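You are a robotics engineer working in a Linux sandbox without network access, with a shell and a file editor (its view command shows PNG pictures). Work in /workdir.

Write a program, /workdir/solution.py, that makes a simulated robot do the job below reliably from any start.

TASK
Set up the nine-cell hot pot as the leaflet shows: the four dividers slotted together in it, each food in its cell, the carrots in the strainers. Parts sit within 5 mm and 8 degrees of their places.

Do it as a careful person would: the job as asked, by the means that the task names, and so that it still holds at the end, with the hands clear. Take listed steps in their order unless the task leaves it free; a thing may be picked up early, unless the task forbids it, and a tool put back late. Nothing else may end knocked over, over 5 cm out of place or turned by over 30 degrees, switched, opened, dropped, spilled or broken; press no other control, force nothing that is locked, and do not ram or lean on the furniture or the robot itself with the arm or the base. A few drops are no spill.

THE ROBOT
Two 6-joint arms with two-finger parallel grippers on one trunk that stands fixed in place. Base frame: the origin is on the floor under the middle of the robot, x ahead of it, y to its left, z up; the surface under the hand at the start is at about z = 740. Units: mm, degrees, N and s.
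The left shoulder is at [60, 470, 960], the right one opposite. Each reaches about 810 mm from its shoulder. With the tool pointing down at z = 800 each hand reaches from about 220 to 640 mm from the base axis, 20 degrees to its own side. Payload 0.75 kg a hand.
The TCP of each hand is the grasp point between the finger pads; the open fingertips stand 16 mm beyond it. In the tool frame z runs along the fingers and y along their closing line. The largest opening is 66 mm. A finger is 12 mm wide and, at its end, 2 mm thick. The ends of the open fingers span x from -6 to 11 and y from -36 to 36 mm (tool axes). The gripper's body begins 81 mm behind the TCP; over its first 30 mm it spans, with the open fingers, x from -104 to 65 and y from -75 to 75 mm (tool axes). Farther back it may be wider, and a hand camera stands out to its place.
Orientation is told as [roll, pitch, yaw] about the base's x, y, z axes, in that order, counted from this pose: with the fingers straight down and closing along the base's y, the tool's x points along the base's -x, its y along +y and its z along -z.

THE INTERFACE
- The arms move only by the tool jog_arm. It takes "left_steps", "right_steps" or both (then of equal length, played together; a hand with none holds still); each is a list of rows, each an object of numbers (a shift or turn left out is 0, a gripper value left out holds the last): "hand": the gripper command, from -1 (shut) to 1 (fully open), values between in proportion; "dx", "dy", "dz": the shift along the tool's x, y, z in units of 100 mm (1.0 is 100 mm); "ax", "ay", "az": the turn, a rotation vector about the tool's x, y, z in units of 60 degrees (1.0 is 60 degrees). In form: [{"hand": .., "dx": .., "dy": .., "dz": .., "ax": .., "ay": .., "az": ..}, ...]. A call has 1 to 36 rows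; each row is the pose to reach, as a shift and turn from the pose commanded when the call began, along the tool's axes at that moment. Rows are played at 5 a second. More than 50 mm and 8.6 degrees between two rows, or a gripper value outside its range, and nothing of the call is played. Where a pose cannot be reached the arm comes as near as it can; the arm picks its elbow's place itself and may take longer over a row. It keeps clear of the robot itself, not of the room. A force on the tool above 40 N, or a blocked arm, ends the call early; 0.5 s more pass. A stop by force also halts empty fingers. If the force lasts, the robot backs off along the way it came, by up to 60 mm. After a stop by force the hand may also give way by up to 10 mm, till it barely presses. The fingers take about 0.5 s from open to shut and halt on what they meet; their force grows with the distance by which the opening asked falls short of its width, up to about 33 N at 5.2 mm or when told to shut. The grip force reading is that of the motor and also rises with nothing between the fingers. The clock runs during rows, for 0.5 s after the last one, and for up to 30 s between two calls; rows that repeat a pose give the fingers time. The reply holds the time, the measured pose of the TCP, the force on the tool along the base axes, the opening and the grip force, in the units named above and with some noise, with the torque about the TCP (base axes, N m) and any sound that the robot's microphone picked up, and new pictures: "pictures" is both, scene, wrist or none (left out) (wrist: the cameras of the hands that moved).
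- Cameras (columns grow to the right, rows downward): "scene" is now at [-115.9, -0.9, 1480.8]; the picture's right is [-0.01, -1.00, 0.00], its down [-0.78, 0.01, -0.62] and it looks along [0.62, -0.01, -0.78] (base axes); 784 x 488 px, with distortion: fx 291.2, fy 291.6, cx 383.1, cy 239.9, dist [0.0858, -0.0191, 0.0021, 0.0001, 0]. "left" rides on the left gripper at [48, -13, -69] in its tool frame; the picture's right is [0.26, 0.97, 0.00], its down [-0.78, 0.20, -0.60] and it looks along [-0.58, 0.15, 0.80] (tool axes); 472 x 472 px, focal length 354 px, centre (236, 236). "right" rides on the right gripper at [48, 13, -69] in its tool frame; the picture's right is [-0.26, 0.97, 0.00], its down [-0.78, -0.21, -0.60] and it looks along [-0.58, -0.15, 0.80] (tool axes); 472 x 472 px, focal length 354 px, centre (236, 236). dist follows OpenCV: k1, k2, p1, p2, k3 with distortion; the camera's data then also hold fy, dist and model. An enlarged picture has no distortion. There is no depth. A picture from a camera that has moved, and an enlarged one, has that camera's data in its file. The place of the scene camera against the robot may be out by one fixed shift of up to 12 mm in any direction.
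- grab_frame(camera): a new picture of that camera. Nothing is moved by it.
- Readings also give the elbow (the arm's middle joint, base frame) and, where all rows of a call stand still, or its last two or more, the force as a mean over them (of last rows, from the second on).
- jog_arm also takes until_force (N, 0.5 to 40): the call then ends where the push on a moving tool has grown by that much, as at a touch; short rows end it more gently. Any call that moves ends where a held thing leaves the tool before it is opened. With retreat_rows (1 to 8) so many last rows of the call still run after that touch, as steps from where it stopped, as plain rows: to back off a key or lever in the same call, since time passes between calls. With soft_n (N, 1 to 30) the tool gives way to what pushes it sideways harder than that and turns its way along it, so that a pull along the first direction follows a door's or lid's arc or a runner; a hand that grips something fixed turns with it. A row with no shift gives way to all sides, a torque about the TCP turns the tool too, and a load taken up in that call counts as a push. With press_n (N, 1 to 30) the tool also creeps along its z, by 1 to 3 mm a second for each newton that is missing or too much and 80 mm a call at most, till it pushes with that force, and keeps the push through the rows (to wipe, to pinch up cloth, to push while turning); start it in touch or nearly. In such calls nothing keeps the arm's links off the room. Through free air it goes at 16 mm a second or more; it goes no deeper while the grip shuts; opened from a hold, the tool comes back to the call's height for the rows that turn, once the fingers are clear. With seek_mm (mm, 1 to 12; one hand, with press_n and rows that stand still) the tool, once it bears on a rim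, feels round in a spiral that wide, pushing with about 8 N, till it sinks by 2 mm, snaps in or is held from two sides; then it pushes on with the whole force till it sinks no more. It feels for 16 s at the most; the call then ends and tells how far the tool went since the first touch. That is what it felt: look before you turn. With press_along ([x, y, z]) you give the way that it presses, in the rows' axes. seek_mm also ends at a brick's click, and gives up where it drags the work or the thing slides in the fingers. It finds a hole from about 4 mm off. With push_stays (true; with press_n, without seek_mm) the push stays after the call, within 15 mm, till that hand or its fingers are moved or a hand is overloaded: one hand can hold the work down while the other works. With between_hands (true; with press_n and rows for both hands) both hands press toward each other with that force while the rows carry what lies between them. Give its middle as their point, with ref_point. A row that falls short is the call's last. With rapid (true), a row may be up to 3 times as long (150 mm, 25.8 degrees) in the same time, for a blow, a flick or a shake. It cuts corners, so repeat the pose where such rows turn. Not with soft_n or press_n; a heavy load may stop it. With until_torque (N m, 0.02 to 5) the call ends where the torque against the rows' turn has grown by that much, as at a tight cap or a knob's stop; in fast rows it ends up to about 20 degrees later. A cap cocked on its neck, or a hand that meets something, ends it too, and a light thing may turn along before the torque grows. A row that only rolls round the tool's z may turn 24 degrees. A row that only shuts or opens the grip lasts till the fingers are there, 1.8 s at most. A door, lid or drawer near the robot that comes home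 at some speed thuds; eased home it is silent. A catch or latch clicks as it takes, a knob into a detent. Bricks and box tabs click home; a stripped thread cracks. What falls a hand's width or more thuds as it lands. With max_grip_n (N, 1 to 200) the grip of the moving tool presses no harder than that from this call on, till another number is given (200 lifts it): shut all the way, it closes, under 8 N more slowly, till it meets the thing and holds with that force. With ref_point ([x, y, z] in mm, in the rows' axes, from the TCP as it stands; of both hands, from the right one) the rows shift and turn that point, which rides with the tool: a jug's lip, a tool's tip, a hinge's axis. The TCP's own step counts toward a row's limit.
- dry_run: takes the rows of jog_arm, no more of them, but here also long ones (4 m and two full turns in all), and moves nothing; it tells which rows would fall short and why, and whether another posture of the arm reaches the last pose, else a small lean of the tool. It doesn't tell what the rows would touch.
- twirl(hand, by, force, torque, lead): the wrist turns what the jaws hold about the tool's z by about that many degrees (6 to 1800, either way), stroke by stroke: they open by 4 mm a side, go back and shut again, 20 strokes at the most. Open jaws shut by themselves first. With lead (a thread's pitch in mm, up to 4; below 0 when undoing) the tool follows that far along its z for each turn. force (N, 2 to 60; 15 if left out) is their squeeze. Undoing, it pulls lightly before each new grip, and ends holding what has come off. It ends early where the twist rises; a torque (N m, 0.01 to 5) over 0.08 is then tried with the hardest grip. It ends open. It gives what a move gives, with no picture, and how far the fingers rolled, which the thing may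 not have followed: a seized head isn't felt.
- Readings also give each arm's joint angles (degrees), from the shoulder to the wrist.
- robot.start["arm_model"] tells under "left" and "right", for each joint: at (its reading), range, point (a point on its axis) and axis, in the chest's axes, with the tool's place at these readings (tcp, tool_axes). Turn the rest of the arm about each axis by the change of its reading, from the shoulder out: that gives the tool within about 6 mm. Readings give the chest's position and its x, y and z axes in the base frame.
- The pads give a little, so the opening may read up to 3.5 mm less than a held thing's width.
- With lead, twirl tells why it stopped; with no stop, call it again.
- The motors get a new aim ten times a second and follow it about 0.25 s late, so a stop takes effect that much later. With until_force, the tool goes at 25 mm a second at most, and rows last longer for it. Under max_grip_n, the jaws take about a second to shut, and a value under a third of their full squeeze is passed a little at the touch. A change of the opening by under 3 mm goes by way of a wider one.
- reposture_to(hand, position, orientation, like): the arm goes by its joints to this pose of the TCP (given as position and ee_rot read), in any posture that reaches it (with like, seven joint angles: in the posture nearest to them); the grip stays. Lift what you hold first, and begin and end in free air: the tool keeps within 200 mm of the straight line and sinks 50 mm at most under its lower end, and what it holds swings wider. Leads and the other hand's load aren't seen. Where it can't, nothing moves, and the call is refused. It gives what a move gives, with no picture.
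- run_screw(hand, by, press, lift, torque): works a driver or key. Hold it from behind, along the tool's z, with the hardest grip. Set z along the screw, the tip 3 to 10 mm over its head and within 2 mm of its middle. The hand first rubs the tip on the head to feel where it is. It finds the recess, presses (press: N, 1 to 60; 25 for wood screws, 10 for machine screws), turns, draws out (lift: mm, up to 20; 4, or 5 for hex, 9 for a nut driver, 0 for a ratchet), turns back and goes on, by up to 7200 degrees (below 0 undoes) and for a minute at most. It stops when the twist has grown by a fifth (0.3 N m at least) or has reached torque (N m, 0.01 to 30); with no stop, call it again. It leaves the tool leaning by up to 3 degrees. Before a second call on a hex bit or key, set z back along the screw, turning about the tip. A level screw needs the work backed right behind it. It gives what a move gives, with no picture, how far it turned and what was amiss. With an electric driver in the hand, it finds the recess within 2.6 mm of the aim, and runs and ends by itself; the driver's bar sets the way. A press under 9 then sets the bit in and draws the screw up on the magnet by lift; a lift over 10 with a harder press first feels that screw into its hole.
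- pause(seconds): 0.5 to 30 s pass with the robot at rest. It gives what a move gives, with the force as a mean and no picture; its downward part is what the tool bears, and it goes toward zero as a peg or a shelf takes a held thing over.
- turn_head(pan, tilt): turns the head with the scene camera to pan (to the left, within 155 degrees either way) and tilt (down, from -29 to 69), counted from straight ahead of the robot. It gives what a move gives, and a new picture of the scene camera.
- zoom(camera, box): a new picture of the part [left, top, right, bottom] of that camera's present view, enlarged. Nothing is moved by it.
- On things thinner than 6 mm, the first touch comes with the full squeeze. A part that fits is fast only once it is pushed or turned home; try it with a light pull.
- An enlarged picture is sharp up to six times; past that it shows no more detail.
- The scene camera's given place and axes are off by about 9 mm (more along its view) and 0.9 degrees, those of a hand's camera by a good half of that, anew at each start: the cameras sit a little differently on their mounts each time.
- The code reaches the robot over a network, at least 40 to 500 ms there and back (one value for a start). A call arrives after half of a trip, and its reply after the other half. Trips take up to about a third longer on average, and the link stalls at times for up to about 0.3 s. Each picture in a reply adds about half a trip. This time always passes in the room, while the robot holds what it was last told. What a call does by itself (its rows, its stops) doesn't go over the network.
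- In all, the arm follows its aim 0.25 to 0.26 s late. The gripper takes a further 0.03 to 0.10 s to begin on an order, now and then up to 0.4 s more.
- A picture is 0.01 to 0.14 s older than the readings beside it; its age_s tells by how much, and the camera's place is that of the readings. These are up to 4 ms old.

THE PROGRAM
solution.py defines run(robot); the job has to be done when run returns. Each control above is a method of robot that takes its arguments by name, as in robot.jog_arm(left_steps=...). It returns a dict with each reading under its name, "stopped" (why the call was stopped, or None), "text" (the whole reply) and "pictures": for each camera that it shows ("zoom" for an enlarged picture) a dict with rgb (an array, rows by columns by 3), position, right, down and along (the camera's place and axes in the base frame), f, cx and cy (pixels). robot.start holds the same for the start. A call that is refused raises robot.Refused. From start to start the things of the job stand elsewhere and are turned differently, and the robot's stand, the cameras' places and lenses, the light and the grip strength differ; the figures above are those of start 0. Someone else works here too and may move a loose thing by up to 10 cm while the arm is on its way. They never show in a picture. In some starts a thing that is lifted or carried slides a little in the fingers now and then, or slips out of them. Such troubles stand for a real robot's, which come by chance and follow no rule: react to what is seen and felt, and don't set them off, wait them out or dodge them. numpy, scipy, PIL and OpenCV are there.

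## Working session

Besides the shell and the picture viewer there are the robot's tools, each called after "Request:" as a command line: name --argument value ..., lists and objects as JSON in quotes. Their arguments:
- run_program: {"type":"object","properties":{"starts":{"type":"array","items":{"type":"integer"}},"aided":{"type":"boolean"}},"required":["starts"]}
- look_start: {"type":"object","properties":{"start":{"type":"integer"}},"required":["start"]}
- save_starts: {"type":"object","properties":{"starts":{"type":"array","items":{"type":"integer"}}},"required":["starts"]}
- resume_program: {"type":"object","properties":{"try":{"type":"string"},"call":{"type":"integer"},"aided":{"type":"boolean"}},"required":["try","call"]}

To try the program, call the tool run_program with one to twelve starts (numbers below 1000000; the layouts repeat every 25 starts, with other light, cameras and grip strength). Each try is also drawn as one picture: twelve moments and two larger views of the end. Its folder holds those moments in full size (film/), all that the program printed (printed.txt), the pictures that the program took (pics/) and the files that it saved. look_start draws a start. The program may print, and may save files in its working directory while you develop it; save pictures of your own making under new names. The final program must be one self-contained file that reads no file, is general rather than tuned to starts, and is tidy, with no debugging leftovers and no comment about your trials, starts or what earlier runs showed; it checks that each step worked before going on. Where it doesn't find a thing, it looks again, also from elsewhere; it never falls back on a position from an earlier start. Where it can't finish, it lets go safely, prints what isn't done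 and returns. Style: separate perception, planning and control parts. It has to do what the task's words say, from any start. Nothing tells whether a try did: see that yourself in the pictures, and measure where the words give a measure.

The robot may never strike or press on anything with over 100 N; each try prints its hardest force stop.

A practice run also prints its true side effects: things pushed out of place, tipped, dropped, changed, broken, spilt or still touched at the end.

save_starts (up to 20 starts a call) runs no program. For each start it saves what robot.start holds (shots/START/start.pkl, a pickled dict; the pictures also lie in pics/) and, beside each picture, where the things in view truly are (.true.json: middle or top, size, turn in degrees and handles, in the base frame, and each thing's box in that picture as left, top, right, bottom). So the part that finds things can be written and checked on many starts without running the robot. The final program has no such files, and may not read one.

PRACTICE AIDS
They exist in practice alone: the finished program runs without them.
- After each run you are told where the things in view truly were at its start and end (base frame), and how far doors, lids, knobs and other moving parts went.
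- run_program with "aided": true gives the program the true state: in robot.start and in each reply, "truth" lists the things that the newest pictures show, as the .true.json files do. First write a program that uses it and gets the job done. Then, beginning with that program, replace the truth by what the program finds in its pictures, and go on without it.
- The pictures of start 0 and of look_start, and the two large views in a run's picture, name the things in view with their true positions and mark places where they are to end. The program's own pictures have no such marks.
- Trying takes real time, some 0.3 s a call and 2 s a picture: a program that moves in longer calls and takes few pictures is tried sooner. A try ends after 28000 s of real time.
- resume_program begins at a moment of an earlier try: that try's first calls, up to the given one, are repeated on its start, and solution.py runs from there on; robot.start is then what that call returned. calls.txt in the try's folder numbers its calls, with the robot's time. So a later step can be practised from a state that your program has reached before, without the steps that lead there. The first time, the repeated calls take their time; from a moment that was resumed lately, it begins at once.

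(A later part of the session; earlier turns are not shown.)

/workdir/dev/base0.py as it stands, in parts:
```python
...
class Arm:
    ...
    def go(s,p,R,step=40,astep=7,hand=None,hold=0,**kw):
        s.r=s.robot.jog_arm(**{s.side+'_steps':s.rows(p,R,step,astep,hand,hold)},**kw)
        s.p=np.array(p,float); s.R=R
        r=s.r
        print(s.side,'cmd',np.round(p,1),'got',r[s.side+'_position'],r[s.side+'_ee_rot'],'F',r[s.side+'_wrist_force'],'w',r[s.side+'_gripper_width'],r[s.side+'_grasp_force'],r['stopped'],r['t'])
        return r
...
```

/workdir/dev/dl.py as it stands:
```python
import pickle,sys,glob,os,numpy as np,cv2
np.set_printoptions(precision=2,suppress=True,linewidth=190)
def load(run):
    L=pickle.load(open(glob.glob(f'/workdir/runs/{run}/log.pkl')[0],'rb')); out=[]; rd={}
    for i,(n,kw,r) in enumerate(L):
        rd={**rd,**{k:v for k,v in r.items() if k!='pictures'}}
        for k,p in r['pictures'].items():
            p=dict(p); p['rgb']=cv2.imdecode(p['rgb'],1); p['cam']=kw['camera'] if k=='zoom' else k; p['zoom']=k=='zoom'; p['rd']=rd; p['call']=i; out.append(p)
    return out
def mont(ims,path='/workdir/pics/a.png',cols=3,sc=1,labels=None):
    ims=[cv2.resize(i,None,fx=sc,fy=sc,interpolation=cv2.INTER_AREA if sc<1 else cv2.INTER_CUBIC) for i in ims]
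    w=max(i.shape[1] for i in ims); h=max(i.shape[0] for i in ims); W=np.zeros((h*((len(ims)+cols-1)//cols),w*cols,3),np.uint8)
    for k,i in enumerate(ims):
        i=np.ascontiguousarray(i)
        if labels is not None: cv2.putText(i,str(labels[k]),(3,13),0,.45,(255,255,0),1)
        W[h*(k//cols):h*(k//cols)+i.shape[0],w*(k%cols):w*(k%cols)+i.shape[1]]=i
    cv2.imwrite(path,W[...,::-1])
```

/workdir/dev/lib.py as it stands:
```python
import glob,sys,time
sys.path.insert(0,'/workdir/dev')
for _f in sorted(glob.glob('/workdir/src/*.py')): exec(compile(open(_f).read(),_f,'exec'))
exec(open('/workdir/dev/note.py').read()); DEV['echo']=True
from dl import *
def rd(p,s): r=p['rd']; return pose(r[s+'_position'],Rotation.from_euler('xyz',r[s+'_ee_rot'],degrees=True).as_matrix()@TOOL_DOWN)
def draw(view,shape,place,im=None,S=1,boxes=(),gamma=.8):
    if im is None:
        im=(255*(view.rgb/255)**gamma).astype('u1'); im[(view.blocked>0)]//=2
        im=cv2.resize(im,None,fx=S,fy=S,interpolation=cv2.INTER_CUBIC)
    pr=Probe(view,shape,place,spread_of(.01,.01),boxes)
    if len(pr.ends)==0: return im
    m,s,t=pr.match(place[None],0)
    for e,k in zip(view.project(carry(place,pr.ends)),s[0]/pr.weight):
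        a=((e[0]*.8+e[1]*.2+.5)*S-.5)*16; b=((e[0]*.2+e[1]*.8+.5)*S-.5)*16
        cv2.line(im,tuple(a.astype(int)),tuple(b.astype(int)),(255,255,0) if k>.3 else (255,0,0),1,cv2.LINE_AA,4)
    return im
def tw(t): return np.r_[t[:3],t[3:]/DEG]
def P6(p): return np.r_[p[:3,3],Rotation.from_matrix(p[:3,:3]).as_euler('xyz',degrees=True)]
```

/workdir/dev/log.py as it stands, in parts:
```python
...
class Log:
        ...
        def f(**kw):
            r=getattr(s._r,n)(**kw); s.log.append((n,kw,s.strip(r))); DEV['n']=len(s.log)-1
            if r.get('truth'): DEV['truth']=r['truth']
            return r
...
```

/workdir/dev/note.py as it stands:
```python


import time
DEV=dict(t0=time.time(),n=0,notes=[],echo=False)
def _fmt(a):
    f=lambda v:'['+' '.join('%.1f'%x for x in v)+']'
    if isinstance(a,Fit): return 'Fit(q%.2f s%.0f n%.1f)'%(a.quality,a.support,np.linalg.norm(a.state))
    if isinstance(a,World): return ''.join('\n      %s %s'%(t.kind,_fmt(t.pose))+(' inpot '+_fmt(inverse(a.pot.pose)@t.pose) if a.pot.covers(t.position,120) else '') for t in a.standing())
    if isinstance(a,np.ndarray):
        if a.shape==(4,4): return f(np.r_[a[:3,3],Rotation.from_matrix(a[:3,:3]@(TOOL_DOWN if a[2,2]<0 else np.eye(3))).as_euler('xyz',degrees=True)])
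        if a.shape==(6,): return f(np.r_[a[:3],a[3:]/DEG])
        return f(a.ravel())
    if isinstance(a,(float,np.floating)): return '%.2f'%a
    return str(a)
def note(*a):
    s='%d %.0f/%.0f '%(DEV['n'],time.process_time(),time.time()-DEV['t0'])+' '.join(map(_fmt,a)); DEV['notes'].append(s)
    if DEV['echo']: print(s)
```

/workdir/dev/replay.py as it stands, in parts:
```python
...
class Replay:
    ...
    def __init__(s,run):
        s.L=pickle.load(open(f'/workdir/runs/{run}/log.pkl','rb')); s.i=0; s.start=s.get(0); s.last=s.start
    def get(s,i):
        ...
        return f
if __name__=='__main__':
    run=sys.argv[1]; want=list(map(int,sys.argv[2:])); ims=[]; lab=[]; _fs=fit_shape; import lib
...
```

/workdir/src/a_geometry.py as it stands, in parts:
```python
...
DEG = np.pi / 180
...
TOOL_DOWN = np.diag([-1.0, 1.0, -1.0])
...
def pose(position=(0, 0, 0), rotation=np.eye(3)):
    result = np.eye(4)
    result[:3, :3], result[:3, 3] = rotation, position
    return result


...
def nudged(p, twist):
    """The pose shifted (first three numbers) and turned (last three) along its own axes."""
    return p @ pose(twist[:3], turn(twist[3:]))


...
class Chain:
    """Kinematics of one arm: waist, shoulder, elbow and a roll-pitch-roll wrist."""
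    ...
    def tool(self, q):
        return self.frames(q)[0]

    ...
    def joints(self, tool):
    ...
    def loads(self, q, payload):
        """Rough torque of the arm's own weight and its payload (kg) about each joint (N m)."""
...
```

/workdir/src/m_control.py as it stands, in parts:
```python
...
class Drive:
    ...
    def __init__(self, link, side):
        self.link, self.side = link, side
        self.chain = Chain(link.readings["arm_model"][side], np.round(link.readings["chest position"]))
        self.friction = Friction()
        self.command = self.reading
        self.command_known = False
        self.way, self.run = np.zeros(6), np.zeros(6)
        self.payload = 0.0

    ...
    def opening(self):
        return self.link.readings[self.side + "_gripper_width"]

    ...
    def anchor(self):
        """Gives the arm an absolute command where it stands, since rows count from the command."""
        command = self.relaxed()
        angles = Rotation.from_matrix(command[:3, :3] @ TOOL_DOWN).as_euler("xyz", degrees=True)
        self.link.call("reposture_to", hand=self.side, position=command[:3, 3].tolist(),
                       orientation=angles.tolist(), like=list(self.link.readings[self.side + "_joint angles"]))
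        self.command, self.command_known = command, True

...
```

```bash
cd /workdir; grep -v -e '^   ' runs/013_start0/notes.txt | awk '$1>66' | cut -c1-170 | awk '!($3=="standing" && $1==p && ++c>1){print} $1!=p{c=0} {p=$1}'; echo; grep -v -e '^   ' runs/013_start1/notes.txt | grep -e search -e divider | cut -c1-170
```

```text
67 31/170 bearings left Fit(q0.60 s27 n1.6) [0.0 -0.7 -0.4 -0.5 0.1 -0.0]
67 31/171 standing lower divider Fit(q0.70 s35 n0.5) 1 [-0.4 0.4 0.3 0.3 -0.0 0.1]
68 31/172 go left [580.9 349.3 829.1 0.5 -0.0 -13.6] off [0.2 0.4 1.1] 0.44
69 31/174 go left [581.0 349.5 802.1 0.5 -0.0 -13.6] off [-1.6 0.4 -1.1] 0.33
70 31/175 go left [581.0 349.5 801.0 0.5 -0.0 -13.6] off [1.0 -0.6 -0.4] 0.20
71 31/177 grip lower divider 1.30 32.70
72 31/180 go left [582.0 348.5 840.6 0.6 0.0 -13.8] off [-1.7 0.4 -2.3] 0.52
72 31/180 grip lower divider 1.30 33.10
73 31/189 go left [369.0 -0.2 868.0 -0.0 -0.0 -89.7] off [-2.6 4.0 -5.6] 1.12
74 31/191 go left [369.0 -0.2 868.0 -0.0 -0.0 -89.7] off [-0.2 -0.2 -1.8] 0.30
75 31/193 bearings right Fit(q0.63 s142 n1.8) [0.2 -1.4 -1.7 -0.1 0.0 0.3]
76 31/195 held lower divider Fit(q0.56 s44 n1.1) [1.4 0.7 -1.9 -0.0 -0.2 -0.4]
76 31/195 grip lower divider 1.30 32.80
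76 31/195 put lower divider drop 0.00
77 31/197 go left [368.3 -1.6 857.1 -0.0 0.2 -90.2] off [-0.1 0.2 0.8] 0.38
78 31/201 go left [368.3 -1.6 797.1 -0.0 0.2 -90.2] off [-0.1 0.3 0.0] 0.28
79 31/203 go left [368.3 -1.6 794.1 -0.0 0.2 -90.2] off [-0.0 -0.1 -0.6] 0.21
81 31/206 go left [368.1 -3.3 844.0 -0.0 0.1 -90.1] off [-0.6 0.3 -1.0] 0.15
83 31/208 bearings left Fit(q0.66 s107 n0.4) [-0.1 0.3 -0.0 0.1 0.0 -0.1]
83 32/208 standing lower divider Fit(q0.74 s34 n0.3) 1 [0.2 -0.3 -0.2 0.0 0.1 0.0]
83 32/208 misfit the lower divider at cell (+0.5, +0) 0.09
83 32/208 move the lower divider at cell (-0.5, +0) left 0.07 [560.9 280.9 777.1 -1.8 0.1 -13.7] [2.8 -0.0 25.0 0.0 0.0 -0.0] [293.0 2.2 771.0 -0.0 -0.0 -89.7]
84 32/212 go left [564.3 282.4 847.1 -1.8 0.1 -13.7] off [0.2 0.8 0.1] 0.25
85 32/213 bearings left Fit(q0.69 s42 n1.7) [-0.4 -0.6 0.9 -0.5 0.1 0.0]
85 32/213 standing lower divider Fit(q0.65 s32 n2.8) 1 [1.0 1.3 0.1 2.9 0.0 -0.0]
86 32/215 go left [564.7 280.3 829.1 1.2 0.1 -13.7] off [-1.0 1.0 0.6] 0.23
87 32/217 go left [564.8 280.8 802.1 1.2 0.1 -13.7] off [-0.2 -0.5 1.3] 0.43
88 32/219 grip lower divider 1.70 33.30
89 32/223 go left [564.4 280.1 842.4 1.2 -0.1 -13.9] off [-0.2 -1.4 -0.6] 0.39
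89 32/223 grip lower divider 1.70 33.00
90 32/231 go left [293.0 -0.6 868.0 -0.0 -0.0 -89.7] off [-1.1 -0.9 0.5] 0.51
91 32/233 bearings right Fit(q0.61 s151 n0.4) [-0.1 0.3 -0.3 -0.0 0.0 -0.1]
92 33/234 held lower divider Fit(q0.65 s45 n0.7) [0.0 0.2 -0.1 -0.2 0.3 -0.5]
92 33/234 grip lower divider 1.70 33.70
92 33/234 put lower divider drop 0.00
93 33/237 go left [292.8 -0.6 858.9 -0.2 -0.3 -90.2] off [-1.7 3.5 -3.9] 1.29
94 33/240 go left [292.8 -0.6 858.9 -0.2 -0.3 -90.2] off [-0.2 1.3 -3.2] 0.34
95 33/242 go left [292.8 -0.6 858.9 -0.2 -0.3 -90.2] off [0.6 -0.4 2.2] 0.13
96 33/248 go left [292.8 -0.6 798.9 -0.2 -0.3 -90.2] off [0.2 0.6 -1.1] 0.13
97 33/250 go left [292.8 -0.6 795.9 -0.2 -0.3 -90.2] off [0.3 -0.4 0.5] 0.16
99 33/255 go left [292.2 -1.7 846.6 0.1 -0.2 -90.3] off [-0.5 0.3 -0.2] 0.25
101 33/257 bearings left Fit(q0.64 s94 n0.4) [0.2 0.4 0.0 -0.0 0.0 -0.0]
101 33/257 standing lower divider Fit(q0.75 s35 n0.4) 1 [0.2 0.7 -0.2 0.1 0.1 -0.0]
101 33/257 misfit the lower divider at cell (-0.5, +0) 0.15
101 33/258 move the upper divider at cell (+0, -0.5) left 0.55 [570.4 315.9 777.1 0.8 -0.0 -13.7] [2.8 -0.0 25.0 0.0 0.0 0.0] [331.1 -35.6 771.0 0.0 0.0 0.3]
102 33/262 go left [572.9 314.3 847.1 0.8 -0.0 -13.7] off [-1.1 1.7 -1.1] 0.16
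103 34/263 bearings left Fit(q0.71 s19 n1.5) [0.5 0.7 -0.7 0.2 0.3 0.1]
103 34/263 standing upper divider Fit(q0.75 s34 n0.7) 1 [-0.9 0.3 -0.1 -0.5 0.0 -0.0]
104 34/265 go left [572.2 315.5 829.0 0.3 -0.0 -13.7] off [-0.5 0.1 -0.9] 0.38
105 34/268 go left [572.3 315.6 802.0 0.3 -0.0 -13.7] off [-0.7 -0.2 -1.5] 0.37
106 34/270 grip upper divider 1.30 33.00
107 34/272 go left [571.9 315.7 839.6 0.3 0.1 -14.0] off [0.0 -0.5 -0.5] 0.14
107 34/272 grip upper divider 1.30 33.10
108 34/280 go left [333.9 -35.6 868.0 0.0 0.0 0.3] off [-1.3 0.1 -1.1] 0.35
109 34/281 bearings right Fit(q0.58 s92 n0.6) [0.0 0.4 0.4 0.1 0.0 0.0]
110 34/282 held upper divider Fit(q0.62 s50 n1.4) [-1.0 0.2 -3.7 -0.0 -0.1 -0.3]
110 34/282 grip upper divider 1.30 32.80
110 34/282 put upper divider drop 0.00
111 34/285 go left [332.9 -35.8 855.3 -0.0 0.1 -0.1] off [-0.4 1.2 -6.6] 0.73
112 34/287 go left [332.9 -35.8 855.3 -0.0 0.1 -0.1] off [-0.5 0.7 -2.3] 0.25
113 34/292 go left [332.9 -35.8 795.3 -0.0 0.1 -0.1] off [-0.9 -0.0 -0.6] 0.28
114 34/294 go left [332.9 -35.8 792.3 -0.0 0.1 -0.1] off [-0.6 -0.4 -0.1] 0.21
116 34/297 go left [333.0 -36.7 842.2 -0.4 0.1 0.0] off [0.6 -0.4 2.0] 0.36
118 34/299 bearings left Fit(q0.64 s60 n1.2) [-0.7 0.5 0.6 0.1 -0.3 0.0]
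118 34/299 standing upper divider Fit(q0.55 s21 n0.7) 1 [1.0 -0.3 0.2 0.6 -0.0 0.2]
118 34/299 misfit the upper divider at cell (+0, -0.5) 0.21
118 35/299 move the upper divider at cell (+0, +0.5) left 0.34 [553.5 247.6 777.1 0.0 0.1 -13.6] [2.8 -0.0 25.0 0.0 0.0 0.0] [330.8 40.4 771.0 0.0 0.0 0.3]
119 35/302 go left [556.4 246.9 847.1 0.0 0.1 -13.6] off [0.4 1.4 0.4] 0.27
120 35/303 bearings left Fit(q0.85 s9 n1.8) [0.7 -1.3 -0.9 -0.1 0.2 -0.1]
120 35/303 standing upper divider Fit(q0.71 s32 n0.5) 1 [-0.5 -0.4 -0.0 0.3 -0.0 0.2]
121 35/304 go left [555.7 246.4 829.1 0.3 0.1 -13.5] off [-0.5 -0.6 -0.8] 0.50
122 35/306 go left [555.7 246.5 802.1 0.3 0.1 -13.5] off [-1.7 -0.0 -0.3] 0.36
123 35/307 go left [555.7 246.5 801.8 0.3 0.1 -13.5] off [2.2 -0.9 0.6] 0.49
124 35/308 go left [555.7 246.5 802.4 0.3 0.1 -13.5] off [1.4 -0.6 -1.2] 0.59
125 35/310 go left [555.7 246.5 801.2 0.3 0.1 -13.5] off [0.7 -0.4 0.2] 0.23
126 35/312 grip upper divider 1.20 33.00
127 35/314 go left [556.1 246.2 841.4 -0.1 0.0 -13.4] off [-0.4 0.3 -0.3] 0.09
127 35/314 grip upper divider 1.20 33.10
128 35/319 go left [333.6 40.4 868.0 0.0 0.0 0.3] off [0.1 -0.9 -1.0] 0.33
129 35/320 bearings right Fit(q0.58 s113 n0.6) [-0.3 0.3 0.4 0.1 0.0 0.1]
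130 35/322 held upper divider Fit(q0.61 s53 n0.9) [-0.6 0.5 -1.5 -0.3 0.0 -0.4]
130 35/322 grip upper divider 1.20 33.20
130 35/322 put upper divider drop 0.00
131 35/323 go left [333.0 39.9 857.5 -0.3 -0.0 -0.1] off [-0.8 -0.9 -0.4] 0.30
132 35/325 go left [333.0 39.9 857.1 -0.3 -0.0 -0.1] off [-1.0 1.1 -2.9] 0.44
133 35/327 go left [333.0 39.9 857.5 -0.3 -0.0 -0.1] off [1.2 0.2 1.0] 0.24
134 35/329 go left [333.0 39.9 858.4 -0.3 -0.0 -0.1] off [-0.8 0.3 0.8] 0.29
135 35/334 go left [333.0 39.9 797.5 -0.3 -0.0 -0.1] off [-0.3 -0.6 -0.6] 0.26
136 35/336 go left [333.0 39.9 794.5 -0.3 -0.0 -0.1] off [-0.4 1.0 -0.2] 0.34
138 35/339 go left [332.5 40.4 843.4 -0.3 -0.1 -0.0] off [-0.8 -0.2 -0.6] 0.31
140 36/340 bearings left Fit(q0.57 s64 n1.3) [-0.8 -0.6 0.1 -0.1 0.2 -0.3]
140 36/341 standing upper divider Fit(q0.61 s23 n0.4) 1 [-0.9 0.3 0.0 0.2 0.0 0.2]
140 36/341 misfit the upper divider at cell (+0, +0.5) 0.19
140 37/342 move the strainer at cell (+0, +1) right 10.64 [686.3 -304.6 740.0 0.0 0.0 -66.6] [28.5 0.6 93.6 0.0 -20.0 90.0] [515.0 -80.0 740.0 0.0 0.0 -6.6]
141 37/346 go left [300.0 480.0 1000.0 0.0 0.0 -30.0] off [-0.5 -1.0 0.8] 0.39
142 37/348 go right [684.0 -336.7 875.9 0.0 -20.0 23.4] off [-0.0 -0.4 0.0] 0.26
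143 37/349 bearings right Fit(q0.57 s16 n1.0) [-0.6 0.2 -1.2 0.1 -0.1 -0.1]
143 37/349 standing strainer Fit(q0.75 s34 n0.2) 0.99 [-0.4 -0.2 0.0 0.0 0.0 -0.1]
144 37/351 go right [689.3 -334.0 859.0 0.0 -20.0 23.3] off [0.5 -0.0 0.8] 0.17
145 37/352 go right [697.8 -330.3 833.6 0.0 -20.0 23.3] off [1.0 0.7 1.7] 0.31
146 37/354 go right [697.8 -330.3 833.6 0.0 -20.0 23.3] off [-0.7 0.5 -1.8] 0.43
147 37/355 go right [697.8 -330.3 833.6 0.0 -20.0 23.3] off [1.3 0.8 3.8] 0.48
148 37/356 go right [697.8 -330.3 833.6 0.0 -20.0 23.3] off [-3.1 -1.6 -3.2] 0.75
148 37/356 TROUBLE the fingers do not get around the strainer
151 38/360 go right [300.0 -480.0 1000.0 0.0 0.0 30.0] off [0.2 -0.8 0.5] 0.25
152 38/361 vessel pot Fit(q0.69 s123 n0.0) [0.1 -0.0 0.0 -0.0 0.0 -0.0]
153 38/362 vessel tray Fit(q0.76 s226 n0.0) [0.1 -0.0 0.0 0.0 0.0 -0.0]
154 38/364 vessel rack Fit(q0.61 s23 n0.2) [0.2 0.6 0.0 0.0 0.0 0.1]
154 38/364 standing lower divider Fit(q0.57 s35 n0.5) 1 [-0.1 -0.9 -0.1 -0.1 -0.0 0.0]
155 39/365 standing strainer Fit(q0.65 s41 n0.3) 1.00 [0.5 0.3 0.0 0.0 0.0 0.1]
155 39/365 standing strainer Fit(q0.66 s41 n0.0) 0.98 [0.1 0.1 0.0 0.0 0.0 -0.0]
155 39/366 missing []
155 39/366 world 
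155 40/367 move the strainer at cell (+0, +1) right 10.64 [686.4 -304.7 740.0 0.0 0.0 -66.6] [28.5 0.6 93.6 0.0 -20.0 90.0] [515.0 -80.0 740.0 0.0 0.0 -6.6]
156 41/370 go right [684.2 -336.8 875.9 0.0 -20.0 23.4] off [-0.7 0.5 0.8] 0.17
157 41/371 bearings right Fit(q0.59 s17 n0.7) [-0.2 0.1 -0.9 0.1 -0.0 -0.1]
157 41/371 standing strainer Fit(q0.78 s35 n0.3) 0.99 [-0.3 -0.3 0.0 0.0 0.0 -0.3]
158 41/372 go right [689.2 -334.2 859.0 -0.0 -20.0 23.1] off [0.4 -0.8 1.0] 0.39
159 41/373 go right [697.7 -330.5 833.6 -0.0 -20.0 23.1] off [0.4 0.7 0.5] 0.26
160 41/375 grip strainer 11.30 33.50
161 41/377 go right [700.0 -329.3 873.6 0.1 -20.4 23.0] off [0.2 0.2 -0.3] 0.23
161 41/377 grip strainer 11.30 32.90
162 41/381 go right [543.4 -82.7 855.6 0.0 -20.0 83.4] off [-2.4 1.1 -1.3] 0.27
163 41/383 go right [543.4 -82.7 854.3 0.0 -20.0 83.4] off [-0.5 -0.6 -2.6] 0.25
164 41/383 bearings right Fit(q0.79 s8 n0.5) [-0.4 -0.0 -0.3 0.0 0.0 -0.0]
164 41/384 held strainer Fit(q0.76 s33 n0.3) [0.8 -0.0 -0.2 0.0 -0.2 -0.1]
165 41/385 bearings right Fit(q0.78 s8 n0.5) [-0.4 -0.0 -0.3 0.0 0.0 -0.0]
165 41/385 held strainer Fit(q0.77 s33 n0.1) [0.0 0.0 -0.0 -0.0 -0.1 -0.0]
166 41/386 bearings right Fit(q0.77 s8 n0.5) [-0.4 -0.0 -0.3 0.0 0.1 -0.0]
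166 42/386 held strainer Fit(q0.77 s33 n0.1) [0.0 0.0 -0.0 -0.0 -0.0 -0.0]
166 42/386 grip strainer 11.30 32.70
166 42/386 put strainer drop 0.00
167 42/388 go right [543.5 -81.8 846.6 0.0 -19.7 83.3] off [2.1 -0.1 2.3] 0.45
168 42/389 go right [543.5 -81.8 849.0 0.0 -19.7 83.3] off [-3.7 -2.0 -2.2] 0.86
169 42/390 go right [543.5 -81.8 846.7 0.0 -19.7 83.3] off [0.8 0.3 1.5] 0.28
170 42/392 go right [543.5 -81.8 836.6 0.0 -19.7 83.3] off [0.1 -0.9 -1.6] 0.25
171 42/394 go right [543.5 -81.8 833.6 0.0 -19.7 83.3] off [0.8 0.1 0.4] 0.19
173 42/396 go right [543.9 -81.3 884.4 0.1 -19.4 83.2] off [-0.3 -0.1 -0.4] 0.30
175 42/398 bearings right Fit(q0.82 s25 n0.6) [-0.5 0.0 0.1 0.0 0.1 0.0]
175 42/398 standing strainer Fit(q0.76 s25 n0.5) 1.00 [1.3 0.3 0.0 0.0 0.0 -0.3]
175 42/398 move the strainer at cell (+0, +1) right 3.76 [516.3 -79.9 740.0 0.0 0.0 -6.9] [29.1 -0.0 93.6 -0.0 -20.0 0.0] [330.8 78.4 744.0 0.0 0.0 90.2]
176 42/401 go right [529.9 -81.5 875.9 -0.0 -20.0 -6.9] off [-1.4 -1.0 -2.9] 0.69
177 42/402 bearings right Fit(q0.77 s49 n0.9) [-0.1 -0.7 0.4 0.0 -0.2 0.0]
177 43/402 standing strainer Fit(q0.78 s32 n0.2) 1.00 [-0.1 -0.3 0.0 0.0 0.0 0.4]
178 43/403 go right [535.9 -82.4 859.0 -0.0 -20.0 -6.5] off [2.3 0.8 2.0] 0.65
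179 43/404 go right [535.9 -82.4 861.0 -0.0 -20.0 -6.5] off [0.4 0.4 0.6] 0.49
180 43/405 go right [545.1 -83.5 833.6 -0.0 -20.0 -6.5] off [-0.5 0.0 0.6] 0.32
181 43/406 grip strainer 13.10 33.30
182 43/409 go right [546.1 -83.9 874.4 -0.2 -19.9 -6.6] off [-0.3 -0.7 -3.1] 0.66
182 43/409 grip strainer 13.10 32.80
183 43/414 go right [330.6 107.4 908.6 0.0 -20.0 90.2] off [-0.5 -0.8 -3.1] 0.38
184 43/414 bearings right Fit(q0.93 s3 n0.1) [-0.1 -0.0 -0.0 0.0 -0.0 -0.0]
184 43/414 TROUBLE the pot is not where it was

8 4/16 search Fit(q0.64 s83 n1.6) Fit(q0.41 s54 n2.0) Fit(q0.24 s36 n3.3) Fit(q0.30 s39 n3.0) Fit(q0.28 s32 n1.2)
10 6/22 search Fit(q0.77 s34 n0.6) Fit(q0.48 s22 n1.0) Fit(q0.58 s12 n0.8) Fit(q0.48 s24 n0.4) Fit(q0.44 s18 n0.8)
11 10/30 search Fit(q0.72 s133 n1.3) Fit(q0.51 s96 n1.5) Fit(q0.51 s93 n2.4) Fit(q0.32 s51 n1.8) Fit(q0.23 s46 n2.3)
12 10/33 standing lower divider Fit(q0.75 s54 n0.4) 1 [-0.4 0.3 -0.3 0.1 0.0 0.0]
12 10/34 standing upper divider Fit(q0.80 s57 n0.4) 1 [-0.4 0.3 -0.2 0.1 0.0 0.0]
12 10/34 standing lower divider Fit(q0.75 s55 n0.2) 1 [-0.2 0.3 -0.2 -0.0 0.0 0.0]
12 10/34 standing upper divider Fit(q0.78 s58 n4.3) 1 [-0.0 -1.8 -0.0 -4.6 0.0 -0.0]
12 10/34 standing lower divider Fit(q0.75 s54 n0.4) 1 [-0.4 0.3 -0.3 0.1 0.0 0.0]
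12 11/34 standing upper divider Fit(q0.80 s57 n0.4) 1 [-0.4 0.3 -0.2 0.1 0.0 0.0]
12 11/34 standing lower divider Fit(q0.74 s56 n0.5) 1 [-0.4 0.1 -0.2 -0.5 0.0 -0.0]
12 11/34 standing upper divider Fit(q0.80 s35 n1.6) 1 [-0.0 -0.4 -0.0 -1.7 0.0 -0.0]
12 11/35 standing upper divider Fit(q0.80 s57 n0.4) 1 [-0.4 0.3 -0.2 0.1 0.0 0.0]
12 11/35 standing lower divider Fit(q0.75 s54 n0.4) 1 [-0.4 0.3 -0.3 0.1 0.0 0.0]
13 11/36 standing upper divider Fit(q0.78 s57 n1.0) 1 [-0.0 0.8 0.0 1.0 -0.0 -0.0]
13 11/37 standing lower divider Fit(q0.75 s58 n1.0) 1 [0.0 0.7 0.0 0.9 -0.0 -0.0]
54 28/143 standing lower divider Fit(q0.74 s53 n0.2) 1 [-0.3 0.0 -0.2 0.1 0.0 -0.0]
54 28/143 standing lower divider Fit(q0.75 s56 n0.2) 1 [-0.2 0.0 -0.1 0.0 0.0 0.0]
54 28/143 standing upper divider Fit(q0.80 s56 n0.1) 1 [0.1 0.0 0.0 -0.0 0.0 -0.0]
54 28/143 standing upper divider Fit(q0.64 s47 n1.1) 1 [0.0 2.1 -0.0 0.1 0.0 0.1]
68 30/169 move the lower divider at cell (+0.5, +0) left 0.30 [544.7 329.2 776.7 -0.5 0.0 28.3] [2.8 -0.0 25.0 0.0 0.0 -0.0] [369.8 -0.5 771.0 0.0 0.0 -90.0]
71 31/177 standing lower divider Fit(q0.57 s29 n1.6) 1 [-0.9 1.8 -0.1 1.1 -0.1 0.1]
74 31/183 grip lower divider 1.30 32.40
75 31/187 grip lower divider 1.30 33.40
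```

```bash
cd /workdir/dev && cat > jd.py <<'E'
from lib import *
def jdata(run,side):
    L=pickle.load(open(f'/workdir/runs/{run}/log.pkl','rb')); st=L[0][2]; ch=Chain(st['arm_model'][side],np.round(st['chest position'])); out=[]; cmd=None
    for i,(n,kw,r) in enumerate(L):
        if n=='reposture_to' and kw['hand']==side:
            cmd=pose(kw['position'],Rotation.from_euler('xyz',kw['orientation'],degrees=True).as_matrix()@TOOL_DOWN); tr=[cmd]
        elif n=='jog_arm' and side+'_steps' in kw:
            tr=[nudged(cmd,np.array([w.get(k,0) for k in('dx','dy','dz','ax','ay','az')])*np.repeat([100,60*DEG],3)) for w in kw[side+'_steps']]; cmd=tr[-1]
        elif n=='jog_arm' and cmd is not None: tr=[cmd]
        else: continue
        q=ch.joints(rd({'rd':r},side))
        out.append(dict(i=i,t=r['t'],C=np.array([ch.joints(p) for p in tr])/DEG,q=q/DEG,load=ch.loads(q,0),F=r[side+'_wrist_force'],w=r[side+'_gripper_width'],ja=r[side+'_joint angles'],own=side+'_steps' in kw,stopped=r['stopped']))
        if r['stopped']: cmd=ch.tool(q)
    return out
if __name__=='__main__':
    D=jdata(sys.argv[1],sys.argv[2]); f=lambda v:' '.join('%6.2f'%x for x in v)
    for a,b in zip(D,D[1:]):
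        if int(sys.argv[3])<=b['i']<=int(sys.argv[4]): print('%3d %5.1f %2d dC'%(b['i'],b['t']-a['t'],len(b['C'])),f(b['C'][-1]-a['C'][-1]),'| dq',f(b['q']-a['q']),'| lead',f(b['C'][-1]-b['q']),b['F'])
E
python jd.py 013_start0 left 66 140;  python jd.py 013_start0 right 140 185
```

```text
 66   5.1 22 dC  54.77   9.48  -9.90  -0.08   0.64  53.65 | dq  54.36   9.62  -9.81  -0.02   0.81  52.80 | lead   0.22  -0.75  -0.73  -0.18  -0.49   0.58 [-6.4, 2.1, -0.6]
 68   2.5  7 dC   0.02   1.04   2.44  -0.10  -2.78   0.24 | dq   0.11   0.92   1.57  -0.24  -2.95   0.84 | lead   0.13  -0.63   0.14  -0.04  -0.32  -0.01 [0.8, -1.2, 2.4]
 69   2.5  9 dC  -0.52   2.38   1.26   0.35  -3.46  -0.96 | dq  -0.12   2.27   1.60   0.22  -3.61  -0.71 | lead  -0.26  -0.53  -0.19   0.10  -0.17  -0.26 [1.9, -0.3, 1.6]
 70   1.7  5 dC   0.02   0.11  -1.08  -0.05  -0.19   0.75 | dq  -0.08   0.38  -0.67   0.11  -0.01   0.08 | lead  -0.17  -0.80  -0.61  -0.07  -0.35   0.41 [-5.6, 1.6, -0.4]
 71   2.0  6 dC   0.00   0.00   0.00   0.00   0.00   0.00 | dq  -0.01   0.05  -0.09  -0.10   0.05   0.12 | lead  -0.16  -0.85  -0.52   0.03  -0.40   0.29 [-6.9, 1.0, 0.8]
 72   2.7 10 dC   0.05  -4.73  -2.40  -0.03   5.59   0.08 | dq   0.04  -3.07  -1.78   0.00   5.36   0.06 | lead  -0.14  -2.50  -1.13   0.00  -0.17   0.31 [-0.3, 0.0, -4.2]
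 73   6.1 27 dC -43.31   6.38 -14.16  -0.53   9.80  32.84 | dq -43.08   4.47 -14.00  -0.66   9.64  32.96 | lead  -0.38  -0.59  -1.29   0.13  -0.01   0.19 [-5.3, 7.3, -2.0]
 74   1.9  6 dC  -0.09   0.06  -1.19   0.30   0.05  -0.75 | dq  -0.14   0.46  -1.62   0.31   0.35  -0.11 | lead  -0.33  -0.99  -0.86   0.13  -0.31  -0.45 [-5.2, 7.9, -2.1]
 77   2.9  7 dC  -0.14   0.66   1.36   0.06  -1.20   0.97 | dq  -0.16   0.37   0.91   0.11  -1.45   0.51 | lead  -0.31  -0.70  -0.41   0.07  -0.07   0.01 [-0.5, 0.7, 0.2]
 78   4.0 17 dC  -0.03   4.25   3.97  -0.06  -7.89  -0.75 | dq  -0.06   3.91   4.34   0.06  -8.40  -0.30 | lead  -0.29  -0.36  -0.78  -0.04   0.44  -0.44 [0.9, -0.5, 0.3]
 79   1.8  5 dC   0.03   0.46  -0.93  -0.23  -0.24  -0.06 | dq  -0.05   0.68  -0.62   0.08   0.24  -0.19 | lead  -0.21  -0.58  -1.10  -0.35  -0.03  -0.31 [-4.9, 7.8, -0.5]
 80   1.6  4 dC   0.00   0.00   0.00   0.00   0.00   0.00 | dq  -0.01   0.11  -0.33  -0.26   0.02  -0.04 | lead  -0.20  -0.69  -0.77  -0.09  -0.05  -0.27 [-1.6, 1.4, 0.4]
 81   2.9 11 dC   0.04  -5.02  -3.20   0.01   6.56   0.01 | dq   0.02  -3.71  -2.43  -0.05   6.11  -0.13 | lead  -0.18  -2.01  -1.54  -0.03   0.40  -0.14 [-0.3, 0.0, -1.7]
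 82   1.4  2 dC   0.00   0.00   0.00   0.00   0.00   0.00 | dq   0.03  -0.09  -0.47   0.12   0.38   0.08 | lead  -0.21  -1.92  -1.07  -0.15   0.02  -0.22 [1.4, -1.7, -0.7]
 84   5.1 17 dC  37.46  -5.11  12.89  -1.97  -5.87 -38.97 | dq  37.02  -6.40  12.67  -1.87  -5.59 -38.96 | lead   0.24  -0.63  -0.85  -0.25  -0.26  -0.23 [-6.7, 1.7, -0.3]
 86   2.5  7 dC  -1.69   1.59   1.27   3.02  -1.82  -1.84 | dq  -1.03   1.29   0.87   2.40  -1.98  -1.53 | lead  -0.42  -0.32  -0.45   0.36  -0.10  -0.55 [-0.4, -0.2, 1.5]
 87   2.4  9 dC  -0.11   2.31   1.04   0.21  -3.44  -0.23 | dq  -0.16   2.07   1.38   0.21  -3.93  -0.05 | lead  -0.36  -0.08  -0.78   0.36   0.39  -0.72 [0.8, 0.9, 1.8]
 88   2.1  6 dC   0.00   0.00   0.00   0.00   0.00   0.00 | dq  -0.05   0.23  -0.23   0.08   0.21  -0.09 | lead  -0.30  -0.31  -0.55   0.28   0.18  -0.63 [-0.1, -0.5, 3.1]
 89   2.6 10 dC   0.06  -5.21  -2.63  -0.05   5.02   1.12 | dq  -0.18  -3.23  -1.81   0.21   4.86   0.06 | lead  -0.07  -2.29  -1.37   0.02   0.34   0.43 [1.7, -0.5, -3.7]
 90   5.8 25 dC -42.48  -3.64   4.35  -1.22   0.44  33.58 | dq -42.41  -5.71   4.74  -1.06   0.16  33.41 | lead  -0.14  -0.22  -1.76  -0.14   0.63   0.59 [-2.0, 1.1, -1.3]
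 93   2.9  7 dC   0.65   0.66   2.03  -0.31  -1.29   0.82 | dq   0.25   1.19   0.53  -0.36  -0.14   1.07 | lead   0.26  -0.75  -0.25  -0.08  -0.53   0.34 [-0.8, 2.1, -1.6]
 94   1.8  6 dC  -0.02  -1.88  -0.05   0.06  -0.63  -0.88 | dq   0.02  -0.20   0.22   0.07  -0.97  -0.05 | lead   0.22  -2.43  -0.52  -0.10  -0.19  -0.49 [1.9, -4.6, -3.2]
 95   1.7  5 dC  -0.03  -0.18  -1.02  -0.01   0.36  -0.10 | dq  -0.00  -0.32  -0.50   0.01   0.36  -0.13 | lead   0.19  -2.29  -1.05  -0.12  -0.19  -0.46 [0.4, 0.0, -3.8]
 96   4.0 17 dC  -0.07   6.79   4.13  -0.05  -8.05   0.06 | dq  -0.00   5.08   3.41  -0.12  -8.32   0.05 | lead   0.12  -0.58  -0.33  -0.05   0.08  -0.46 [0.3, -0.3, -0.4]
 97   1.7  5 dC  -0.47   0.25  -0.97   0.29  -0.24   0.01 | dq  -0.13   0.33  -0.33   0.24  -0.00  -0.13 | lead  -0.22  -0.66  -0.96  -0.00  -0.16  -0.32 [-3.2, 7.2, 1.0]
 98   1.7  4 dC   0.00   0.00   0.00   0.00   0.00   0.00 | dq  -0.18  -0.05   0.04   0.19  -0.09  -0.16 | lead  -0.04  -0.61  -1.00  -0.20  -0.07  -0.16 [-1.8, 4.7, 0.9]
 99   2.9 11 dC   0.03  -5.64  -2.34   0.01   6.60   0.01 | dq   0.03  -4.34  -2.06  -0.09   6.40  -0.19 | lead  -0.05  -1.91  -1.29  -0.10   0.13   0.04 [0.0, 1.5, -2.6]
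100   1.4  2 dC   0.00   0.00   0.00   0.00   0.00   0.00 | dq  -0.01  -0.11  -0.27  -0.04  -0.15   0.01 | lead  -0.04  -1.80  -1.01  -0.06   0.28   0.03 [1.5, -2.6, -1.3]
102   5.6 20 dC  46.69   4.61  -5.13   0.89   2.82 -30.71 | dq  46.55   3.00  -4.28   0.72   2.60 -30.24 | lead   0.11  -0.19  -1.86   0.12   0.50  -0.43 [-6.9, 2.7, 0.5]
104   2.5  7 dC   0.09   1.24   2.61  -0.73  -3.02   1.13 | dq   0.01   1.56   0.73  -0.26  -2.21  -0.01 | lead   0.19  -0.51   0.01  -0.36  -0.30   0.71 [1.1, 0.2, 1.7]
105   2.5  9 dC   0.06   2.16   1.20  -0.17  -3.43   0.26 | dq  -0.02   2.39   1.05  -0.07  -3.33   0.17 | lead   0.27  -0.73   0.16  -0.46  -0.40   0.80 [1.4, -0.7, 1.6]
106   2.2  6 dC   0.00   0.00   0.00   0.00   0.00   0.00 | dq   0.07  -0.02   0.22  -0.09  -0.39   0.42 | lead   0.20  -0.72  -0.06  -0.38  -0.02   0.38 [0.3, 0.9, 4.8]
107   2.6 10 dC   0.04  -4.87  -3.07   0.00   5.18   0.03 | dq   0.03  -3.30  -1.73  -0.10   4.93  -0.00 | lead   0.21  -2.29  -1.40  -0.27   0.23   0.41 [-0.6, -0.1, -4.4]
108   6.1 27 dC -44.86  11.17 -24.47  -0.10  14.79 -59.33 | dq -44.39   9.43 -24.22  -0.41  14.86 -58.39 | lead  -0.26  -0.55  -1.65   0.04   0.16  -0.52 [-4.6, 10.0, -3.2]
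111   3.0  7 dC  -0.07   0.36   2.93   0.34  -2.24   1.03 | dq  -0.05   1.10   1.35   0.20  -1.87   0.30 | lead  -0.27  -1.29  -0.07   0.18  -0.21   0.21 [1.8, -3.2, -1.7]
112   1.9  6 dC  -0.02  -1.86   0.14   0.00  -0.12  -0.78 | dq  -0.11  -0.85   0.81   0.23  -0.58  -0.33 | lead  -0.18  -2.31  -0.75  -0.05   0.25  -0.24 [4.8, -9.0, -2.6]
113   3.8 16 dC   0.05   5.44   4.42  -0.35  -8.06   0.14 | dq  -0.01   3.36   4.74  -0.28  -8.47   0.01 | lead  -0.12  -0.22  -1.07  -0.12   0.65  -0.12 [1.0, -0.7, -0.6]
114   1.7  5 dC   0.45   0.49  -1.02   0.04  -0.20   0.64 | dq   0.05   0.57  -0.62  -0.13   0.24   0.07 | lead   0.27  -0.30  -1.47   0.05   0.21   0.45 [-5.6, 8.3, 0.7]
115   1.7  4 dC   0.00   0.00   0.00   0.00   0.00   0.00 | dq   0.03  -0.02   0.03  -0.01  -0.24   0.03 | lead   0.24  -0.28  -1.50   0.06   0.44   0.42 [-2.8, 5.3, 1.7]
116   2.9 11 dC   0.03  -5.18  -3.00   0.01   6.17  -0.02 | dq   0.03  -3.59  -3.07   0.11   6.31  -0.01 | lead   0.25  -1.88  -1.43  -0.04   0.31   0.40 [-0.3, 1.9, -1.9]
117   1.2  2 dC   0.00   0.00   0.00   0.00   0.00   0.00 | dq   0.02   0.02  -0.59  -0.05   0.26  -0.01 | lead   0.23  -1.89  -0.84   0.02   0.04   0.41 [-0.9, 2.2, -2.2]
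119   4.9 17 dC  37.22  -6.93  16.28   0.28  -7.08  50.86 | dq  37.25  -8.50  16.82   0.34  -7.20  50.75 | lead   0.19  -0.32  -1.37  -0.05   0.17   0.52 [-6.8, 1.9, -0.7]
121   2.6  8 dC  -0.63   1.25   2.50   0.09  -2.85  -1.03 | dq  -0.18   1.59   0.90  -0.11  -2.22  -0.43 | lead  -0.25  -0.66   0.22   0.16  -0.46  -0.08 [1.4, 0.3, 1.5]
122   2.4  9 dC  -0.01   2.07   1.37   0.19  -3.45   0.76 | dq  -0.06   1.87   1.73   0.14  -3.56   0.10 | lead  -0.19  -0.46  -0.14   0.21  -0.34   0.58 [0.5, -0.8, 1.0]
123   1.7  5 dC   0.05   0.09  -1.22   0.05  -0.21   0.17 | dq  -0.03   0.43  -0.96   0.35   0.00   0.35 | lead  -0.10  -0.80  -0.39  -0.08  -0.55   0.39 [-7.0, 2.4, 1.2]
124   1.7  5 dC   0.45  -1.68   1.10  -0.38  -0.12  -0.96 | dq   0.01  -0.37   0.96  -0.07  -0.93  -0.42 | lead   0.34  -2.11  -0.25  -0.39   0.25  -0.14 [6.7, -3.2, -3.1]
125   1.7  5 dC   0.07   1.72  -1.08  -0.19   0.43   0.79 | dq   0.09   0.10  -0.23  -0.28   0.50   0.16 | lead   0.32  -0.48  -1.10  -0.30   0.19   0.48 [-1.2, 0.3, 0.9]
126   2.0  6 dC   0.00   0.00   0.00   0.00   0.00   0.00 | dq   0.11  -0.00   0.02  -0.33   0.04   0.31 | lead   0.21  -0.48  -1.12   0.03   0.14   0.18 [-4.5, 2.0, 2.6]
127   2.7 10 dC   0.05  -4.99  -2.16   0.01   5.04   0.03 | dq   0.07  -3.26  -1.72   0.00   4.97  -0.04 | lead   0.20  -2.21  -1.55   0.04   0.21   0.25 [-0.2, -0.3, -4.1]
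128   4.9 21 dC -33.59  -8.02  12.23   0.23  -2.59 -47.48 | dq -33.25  -9.55  11.87   0.30  -2.37 -46.76 | lead  -0.14  -0.68  -1.20  -0.03  -0.01  -0.48 [-3.6, 5.7, -1.4]
131   3.0  7 dC   0.48   0.43   2.30  -0.49  -1.91   1.17 | dq   0.03   0.61   0.92  -0.56  -1.56   0.18 | lead   0.31  -0.86   0.19   0.04  -0.36   0.51 [-0.8, 0.2, -0.1]
132   1.7  5 dC   0.05  -1.49   0.29   0.34  -0.29   0.11 | dq   0.02  -0.03   0.64   0.20  -0.47   0.40 | lead   0.33  -2.32  -0.16   0.18  -0.18   0.23 [2.9, -3.9, -4.2]
133   1.6  5 dC   0.03  -0.17  -1.48   0.00   0.45  -0.91 | dq   0.13  -0.14  -0.60   0.07   0.44  -0.43 | lead   0.23  -2.35  -1.04   0.11  -0.18  -0.25 [0.0, -1.1, -4.7]
134   1.7  5 dC  -0.59  -0.10   1.17  -0.34  -0.05   0.80 | dq  -0.11  -0.38   0.53  -0.21  -0.27  -0.03 | lead  -0.26  -2.07  -0.41  -0.02   0.04   0.57 [3.6, -5.1, -2.9]
135   4.1 17 dC  -0.05   7.11   2.83   0.11  -8.16   0.18 | dq  -0.11   5.58   2.64   0.10  -8.29   0.36 | lead  -0.20  -0.53  -0.22  -0.01   0.17   0.39 [1.9, 0.0, 0.0]
136   1.7  5 dC   0.05   0.28  -0.03   0.01  -0.10  -0.96 | dq   0.02   0.30  -0.01   0.20   0.17  -0.35 | lead  -0.17  -0.54  -0.24  -0.20  -0.11  -0.21 [0.8, 2.1, 2.2]
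137   1.6  4 dC   0.00   0.00   0.00   0.00   0.00   0.00 | dq  -0.02  -0.03   0.25  -0.10  -0.53   0.04 | lead  -0.15  -0.51  -0.49  -0.10   0.42  -0.25 [1.1, -1.2, 0.8]
138   2.9 11 dC   0.04  -5.97  -2.66   0.02   6.20  -0.00 | dq  -0.00  -4.44  -2.07  -0.09   6.67  -0.25 | lead  -0.10  -2.05  -1.08   0.00  -0.05   0.00 [0.0, 1.2, -2.9]
139   1.5  2 dC   0.00   0.00   0.00   0.00   0.00   0.00 | dq  -0.03  -0.21  -0.10   0.16  -0.02  -0.10 | lead  -0.08  -1.84  -0.97  -0.16  -0.02   0.10 [0.7, -1.8, -1.6]
141   6.7  1 dC   0.00   0.00   0.00   0.00   0.00   0.00 | dq   0.00   0.00   0.00   0.00   0.00   0.00 | lead   0.12  -0.57  -0.38   0.24  -0.28  -0.01 [-1.2, -0.1, -1.5]
142   4.3 18 dC -15.81  50.71 -78.67 -34.88  14.61  76.58 | dq -15.34  50.96 -78.34 -34.55  14.69  76.14 | lead  -0.35  -0.82  -0.71  -0.09  -0.36   0.42 [-9.1, -2.3, -0.7]
144   2.7  8 dC   0.87   2.56  -1.43   0.03  -1.19   0.19 | dq   0.16   2.71  -1.91  -0.02  -0.83   0.35 | lead   0.36  -0.96  -0.22  -0.04  -0.73   0.26 [-3.6, -1.2, 0.5]
145   2.5  9 dC   0.22   4.42  -3.81   0.00  -1.00   0.02 | dq   0.27   4.20  -3.35   0.03  -1.27   0.21 | lead   0.32  -0.74  -0.68  -0.06  -0.46   0.06 [-4.6, -2.0, 0.0]
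146   1.8  5 dC  -0.04   0.01   0.90  -0.02   0.02  -0.65 | dq   0.03   0.10   0.40  -0.07  -0.08  -0.54 | lead   0.25  -0.82  -0.18  -0.01  -0.35  -0.04 [-0.5, 0.7, 0.2]
147   1.7  5 dC  -0.69  -1.66  -1.00   0.04   0.43   0.75 | dq  -0.01  -0.33  -0.30   0.04   0.01   0.48 | lead  -0.42  -2.16  -0.89  -0.01   0.06   0.23 [2.5, 0.0, -2.3]
148   1.9  6 dC  -0.05   1.66   1.00   0.01   0.09  -0.75 | dq  -0.11   0.07   0.94  -0.14   0.20  -0.28 | lead  -0.37  -0.56  -0.82   0.14  -0.05  -0.24 [-4.0, 0.2, 0.2]
149   1.2  1 dC   0.00   0.00   0.00   0.00   0.00   0.00 | dq  -0.01   0.03  -0.05   0.00   0.02  -0.01 | lead  -0.36  -0.60  -0.78   0.14  -0.06  -0.23 [-4.4, -0.1, 0.9]
150   1.5  3 dC   0.00   0.00   0.00   0.00   0.00   0.00 | dq  -0.14   0.15  -0.12   0.38  -0.14  -0.43 | lead  -0.21  -0.75  -0.65  -0.24   0.07   0.20 [2.8, 0.8, 0.8]
151   5.1 22 dC -14.75 -79.46  81.30  -5.24  17.60 -19.65 | dq -14.73 -79.35  80.54  -5.38  17.68 -18.95 | lead  -0.23  -0.86   0.10  -0.10  -0.00  -0.50 [3.4, 1.2, 0.7]
156   8.5 20 dC  15.09  72.44 -76.84   5.55 -16.06  19.97 | dq  14.54  72.06 -75.39   5.39 -16.14  19.18 | lead   0.33  -0.48  -1.34   0.06   0.07   0.30 [-8.4, -1.7, -0.5]
158   2.7  8 dC   0.18   2.59  -1.64  -0.49  -1.25   0.41 | dq   0.17   2.55  -1.56  -0.52  -1.22   0.30 | lead   0.34  -0.43  -1.43   0.10   0.05   0.40 [-8.0, -2.3, 0.6]
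159   2.6  9 dC   0.23   4.46  -3.75   0.28  -0.46   0.25 | dq   0.22   4.79  -4.32   0.43  -0.30   0.31 | lead   0.35  -0.75  -0.86  -0.05  -0.12   0.35 [-10.1, -1.8, 0.5]
160   2.0  6 dC   0.00   0.00   0.00   0.00   0.00   0.00 | dq   0.03   0.35  -0.53  -0.06  -0.15   0.07 | lead   0.32  -1.11  -0.33   0.01   0.03   0.29 [3.7, 0.6, 2.1]
161   2.7 10 dC  -0.02  -3.23  -4.73  -0.43   5.81   0.63 | dq   0.00  -1.53  -4.69  -0.31   6.40   0.77 | lead   0.30  -2.80  -0.37  -0.11  -0.56   0.15 [2.6, 0.2, -2.5]
162   5.1 22 dC  23.05  -2.76  12.92  12.32   0.08 -42.13 | dq  23.26  -5.22  13.40  11.92  -0.81 -41.71 | lead   0.09  -0.34  -0.85   0.28   0.34  -0.26 [0.8, 0.9, 2.0]
163   1.7  5 dC  -0.70   0.33  -0.98   0.10   0.08   0.69 | dq  -0.27   0.53  -0.54   0.07   0.27   0.10 | lead  -0.34  -0.55  -1.29   0.31   0.15   0.33 [-7.9, -5.1, -0.7]
167   3.3  6 dC   0.83   0.64  -0.27  -0.63  -0.73   0.18 | dq   0.06   0.58  -0.54  -0.24  -0.53   0.14 | lead   0.43  -0.49  -1.02  -0.08  -0.05   0.38 [-4.2, -3.2, -0.1]
168   1.8  5 dC   0.09  -1.92   0.99  -0.01   0.51   0.14 | dq   0.17  -0.37   0.94  -0.16   0.68   0.26 | lead   0.35  -2.05  -0.96   0.06  -0.22   0.26 [-1.2, -1.1, -2.4]
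169   1.9  6 dC  -0.77   1.87  -0.84   0.34  -0.49  -0.85 | dq  -0.02   0.39  -0.93  -0.08  -0.50  -0.02 | lead  -0.40  -0.58  -0.87   0.48  -0.21  -0.57 [-4.2, -2.6, -0.4]
170   2.0  7 dC  -0.05   0.71   1.67   0.38  -1.30  -0.56 | dq  -0.21   0.75   1.20   0.79  -1.57  -1.11 | lead  -0.24  -0.62  -0.40   0.08   0.06  -0.02 [0.7, 0.6, 1.7]
171   1.7  5 dC   0.73   0.18  -0.82  -0.47  -0.15   0.75 | dq   0.10   0.21  -0.22  -0.17  -0.22   0.27 | lead   0.39  -0.65  -1.00  -0.23   0.12   0.46 [-3.4, -3.0, 0.5]
172   1.6  4 dC   0.00   0.00   0.00   0.00   0.00   0.00 | dq   0.17   0.27  -0.73  -0.53   0.72   0.63 | lead   0.22  -0.92  -0.27   0.30  -0.60  -0.17 [-6.2, -3.9, 0.9]
173   2.9 11 dC  -0.03  -4.12  -5.19  -1.00   7.52   2.57 | dq  -0.05  -2.52  -4.80  -0.78   7.32   2.21 | lead   0.24  -2.52  -0.66   0.09  -0.40   0.19 [0.5, 0.1, -2.7]
174   1.2  2 dC   0.00   0.00   0.00   0.00   0.00   0.00 | dq   0.00  -0.39  -0.23  -0.04  -0.35   0.00 | lead   0.24  -2.13  -0.42   0.12  -0.06   0.19 [4.5, 3.2, 0.0]
176   5.6 20 dC  10.83  -1.41   8.55 -32.98  -4.48 109.41 | dq  10.68  -2.76   8.25 -32.34  -4.25 108.89 | lead   0.39  -0.79  -0.12  -0.52  -0.28   0.72 [-3.4, -3.6, 0.3]
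178   2.6  7 dC  -1.17   1.85  -1.35  -0.20  -1.94  -1.22 | dq  -0.51   1.68  -0.63  -0.35  -2.44  -0.43 | lead  -0.27  -0.62  -0.85  -0.37   0.21  -0.07 [-4.0, -3.1, -0.3]
179   1.7  5 dC   0.68  -1.74   0.05   0.63   0.48   0.69 | dq   0.00  -0.19   0.14   0.38   0.39   0.42 | lead   0.41  -2.17  -0.94  -0.11   0.31   0.19 [4.6, 2.2, -2.3]
180   2.5  9 dC  -1.39   5.12  -1.43  -0.51  -2.46  -0.81 | dq  -0.68   3.48  -1.37  -0.04  -1.89  -0.34 | lead  -0.29  -0.52  -0.99  -0.59  -0.27  -0.28 [-6.6, -5.8, 0.9]
181   2.1  6 dC   0.00   0.00   0.00   0.00   0.00   0.00 | dq   0.00   0.42  -0.80  -0.39   0.59   0.08 | lead  -0.29  -0.94  -0.19  -0.20  -0.86  -0.36 [-7.1, -5.7, 0.2]
182   2.6 10 dC  -0.03  -3.77  -4.04   1.01   6.27  -1.77 | dq  -0.08  -1.75  -3.91   0.85   6.06  -1.77 | lead  -0.24  -2.96  -0.32  -0.04  -0.65  -0.36 [-0.7, 0.0, -3.2]
183   5.3 23 dC  19.40   1.01  -4.55  26.62   0.63 -84.28 | dq  18.88  -1.24  -4.39  26.22   0.02 -84.08 | lead   0.28  -0.70  -0.48   0.36  -0.04  -0.56 [-0.5, 1.0, 0.6]
185   1.6  1 dC   0.00   0.00   0.00   0.00   0.00   0.00 | dq   0.02  -0.03   0.13   0.00  -0.10  -0.01 | lead   0.27  -0.67  -0.61   0.36   0.07  -0.55 [-0.9, -1.7, 0.2]
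```

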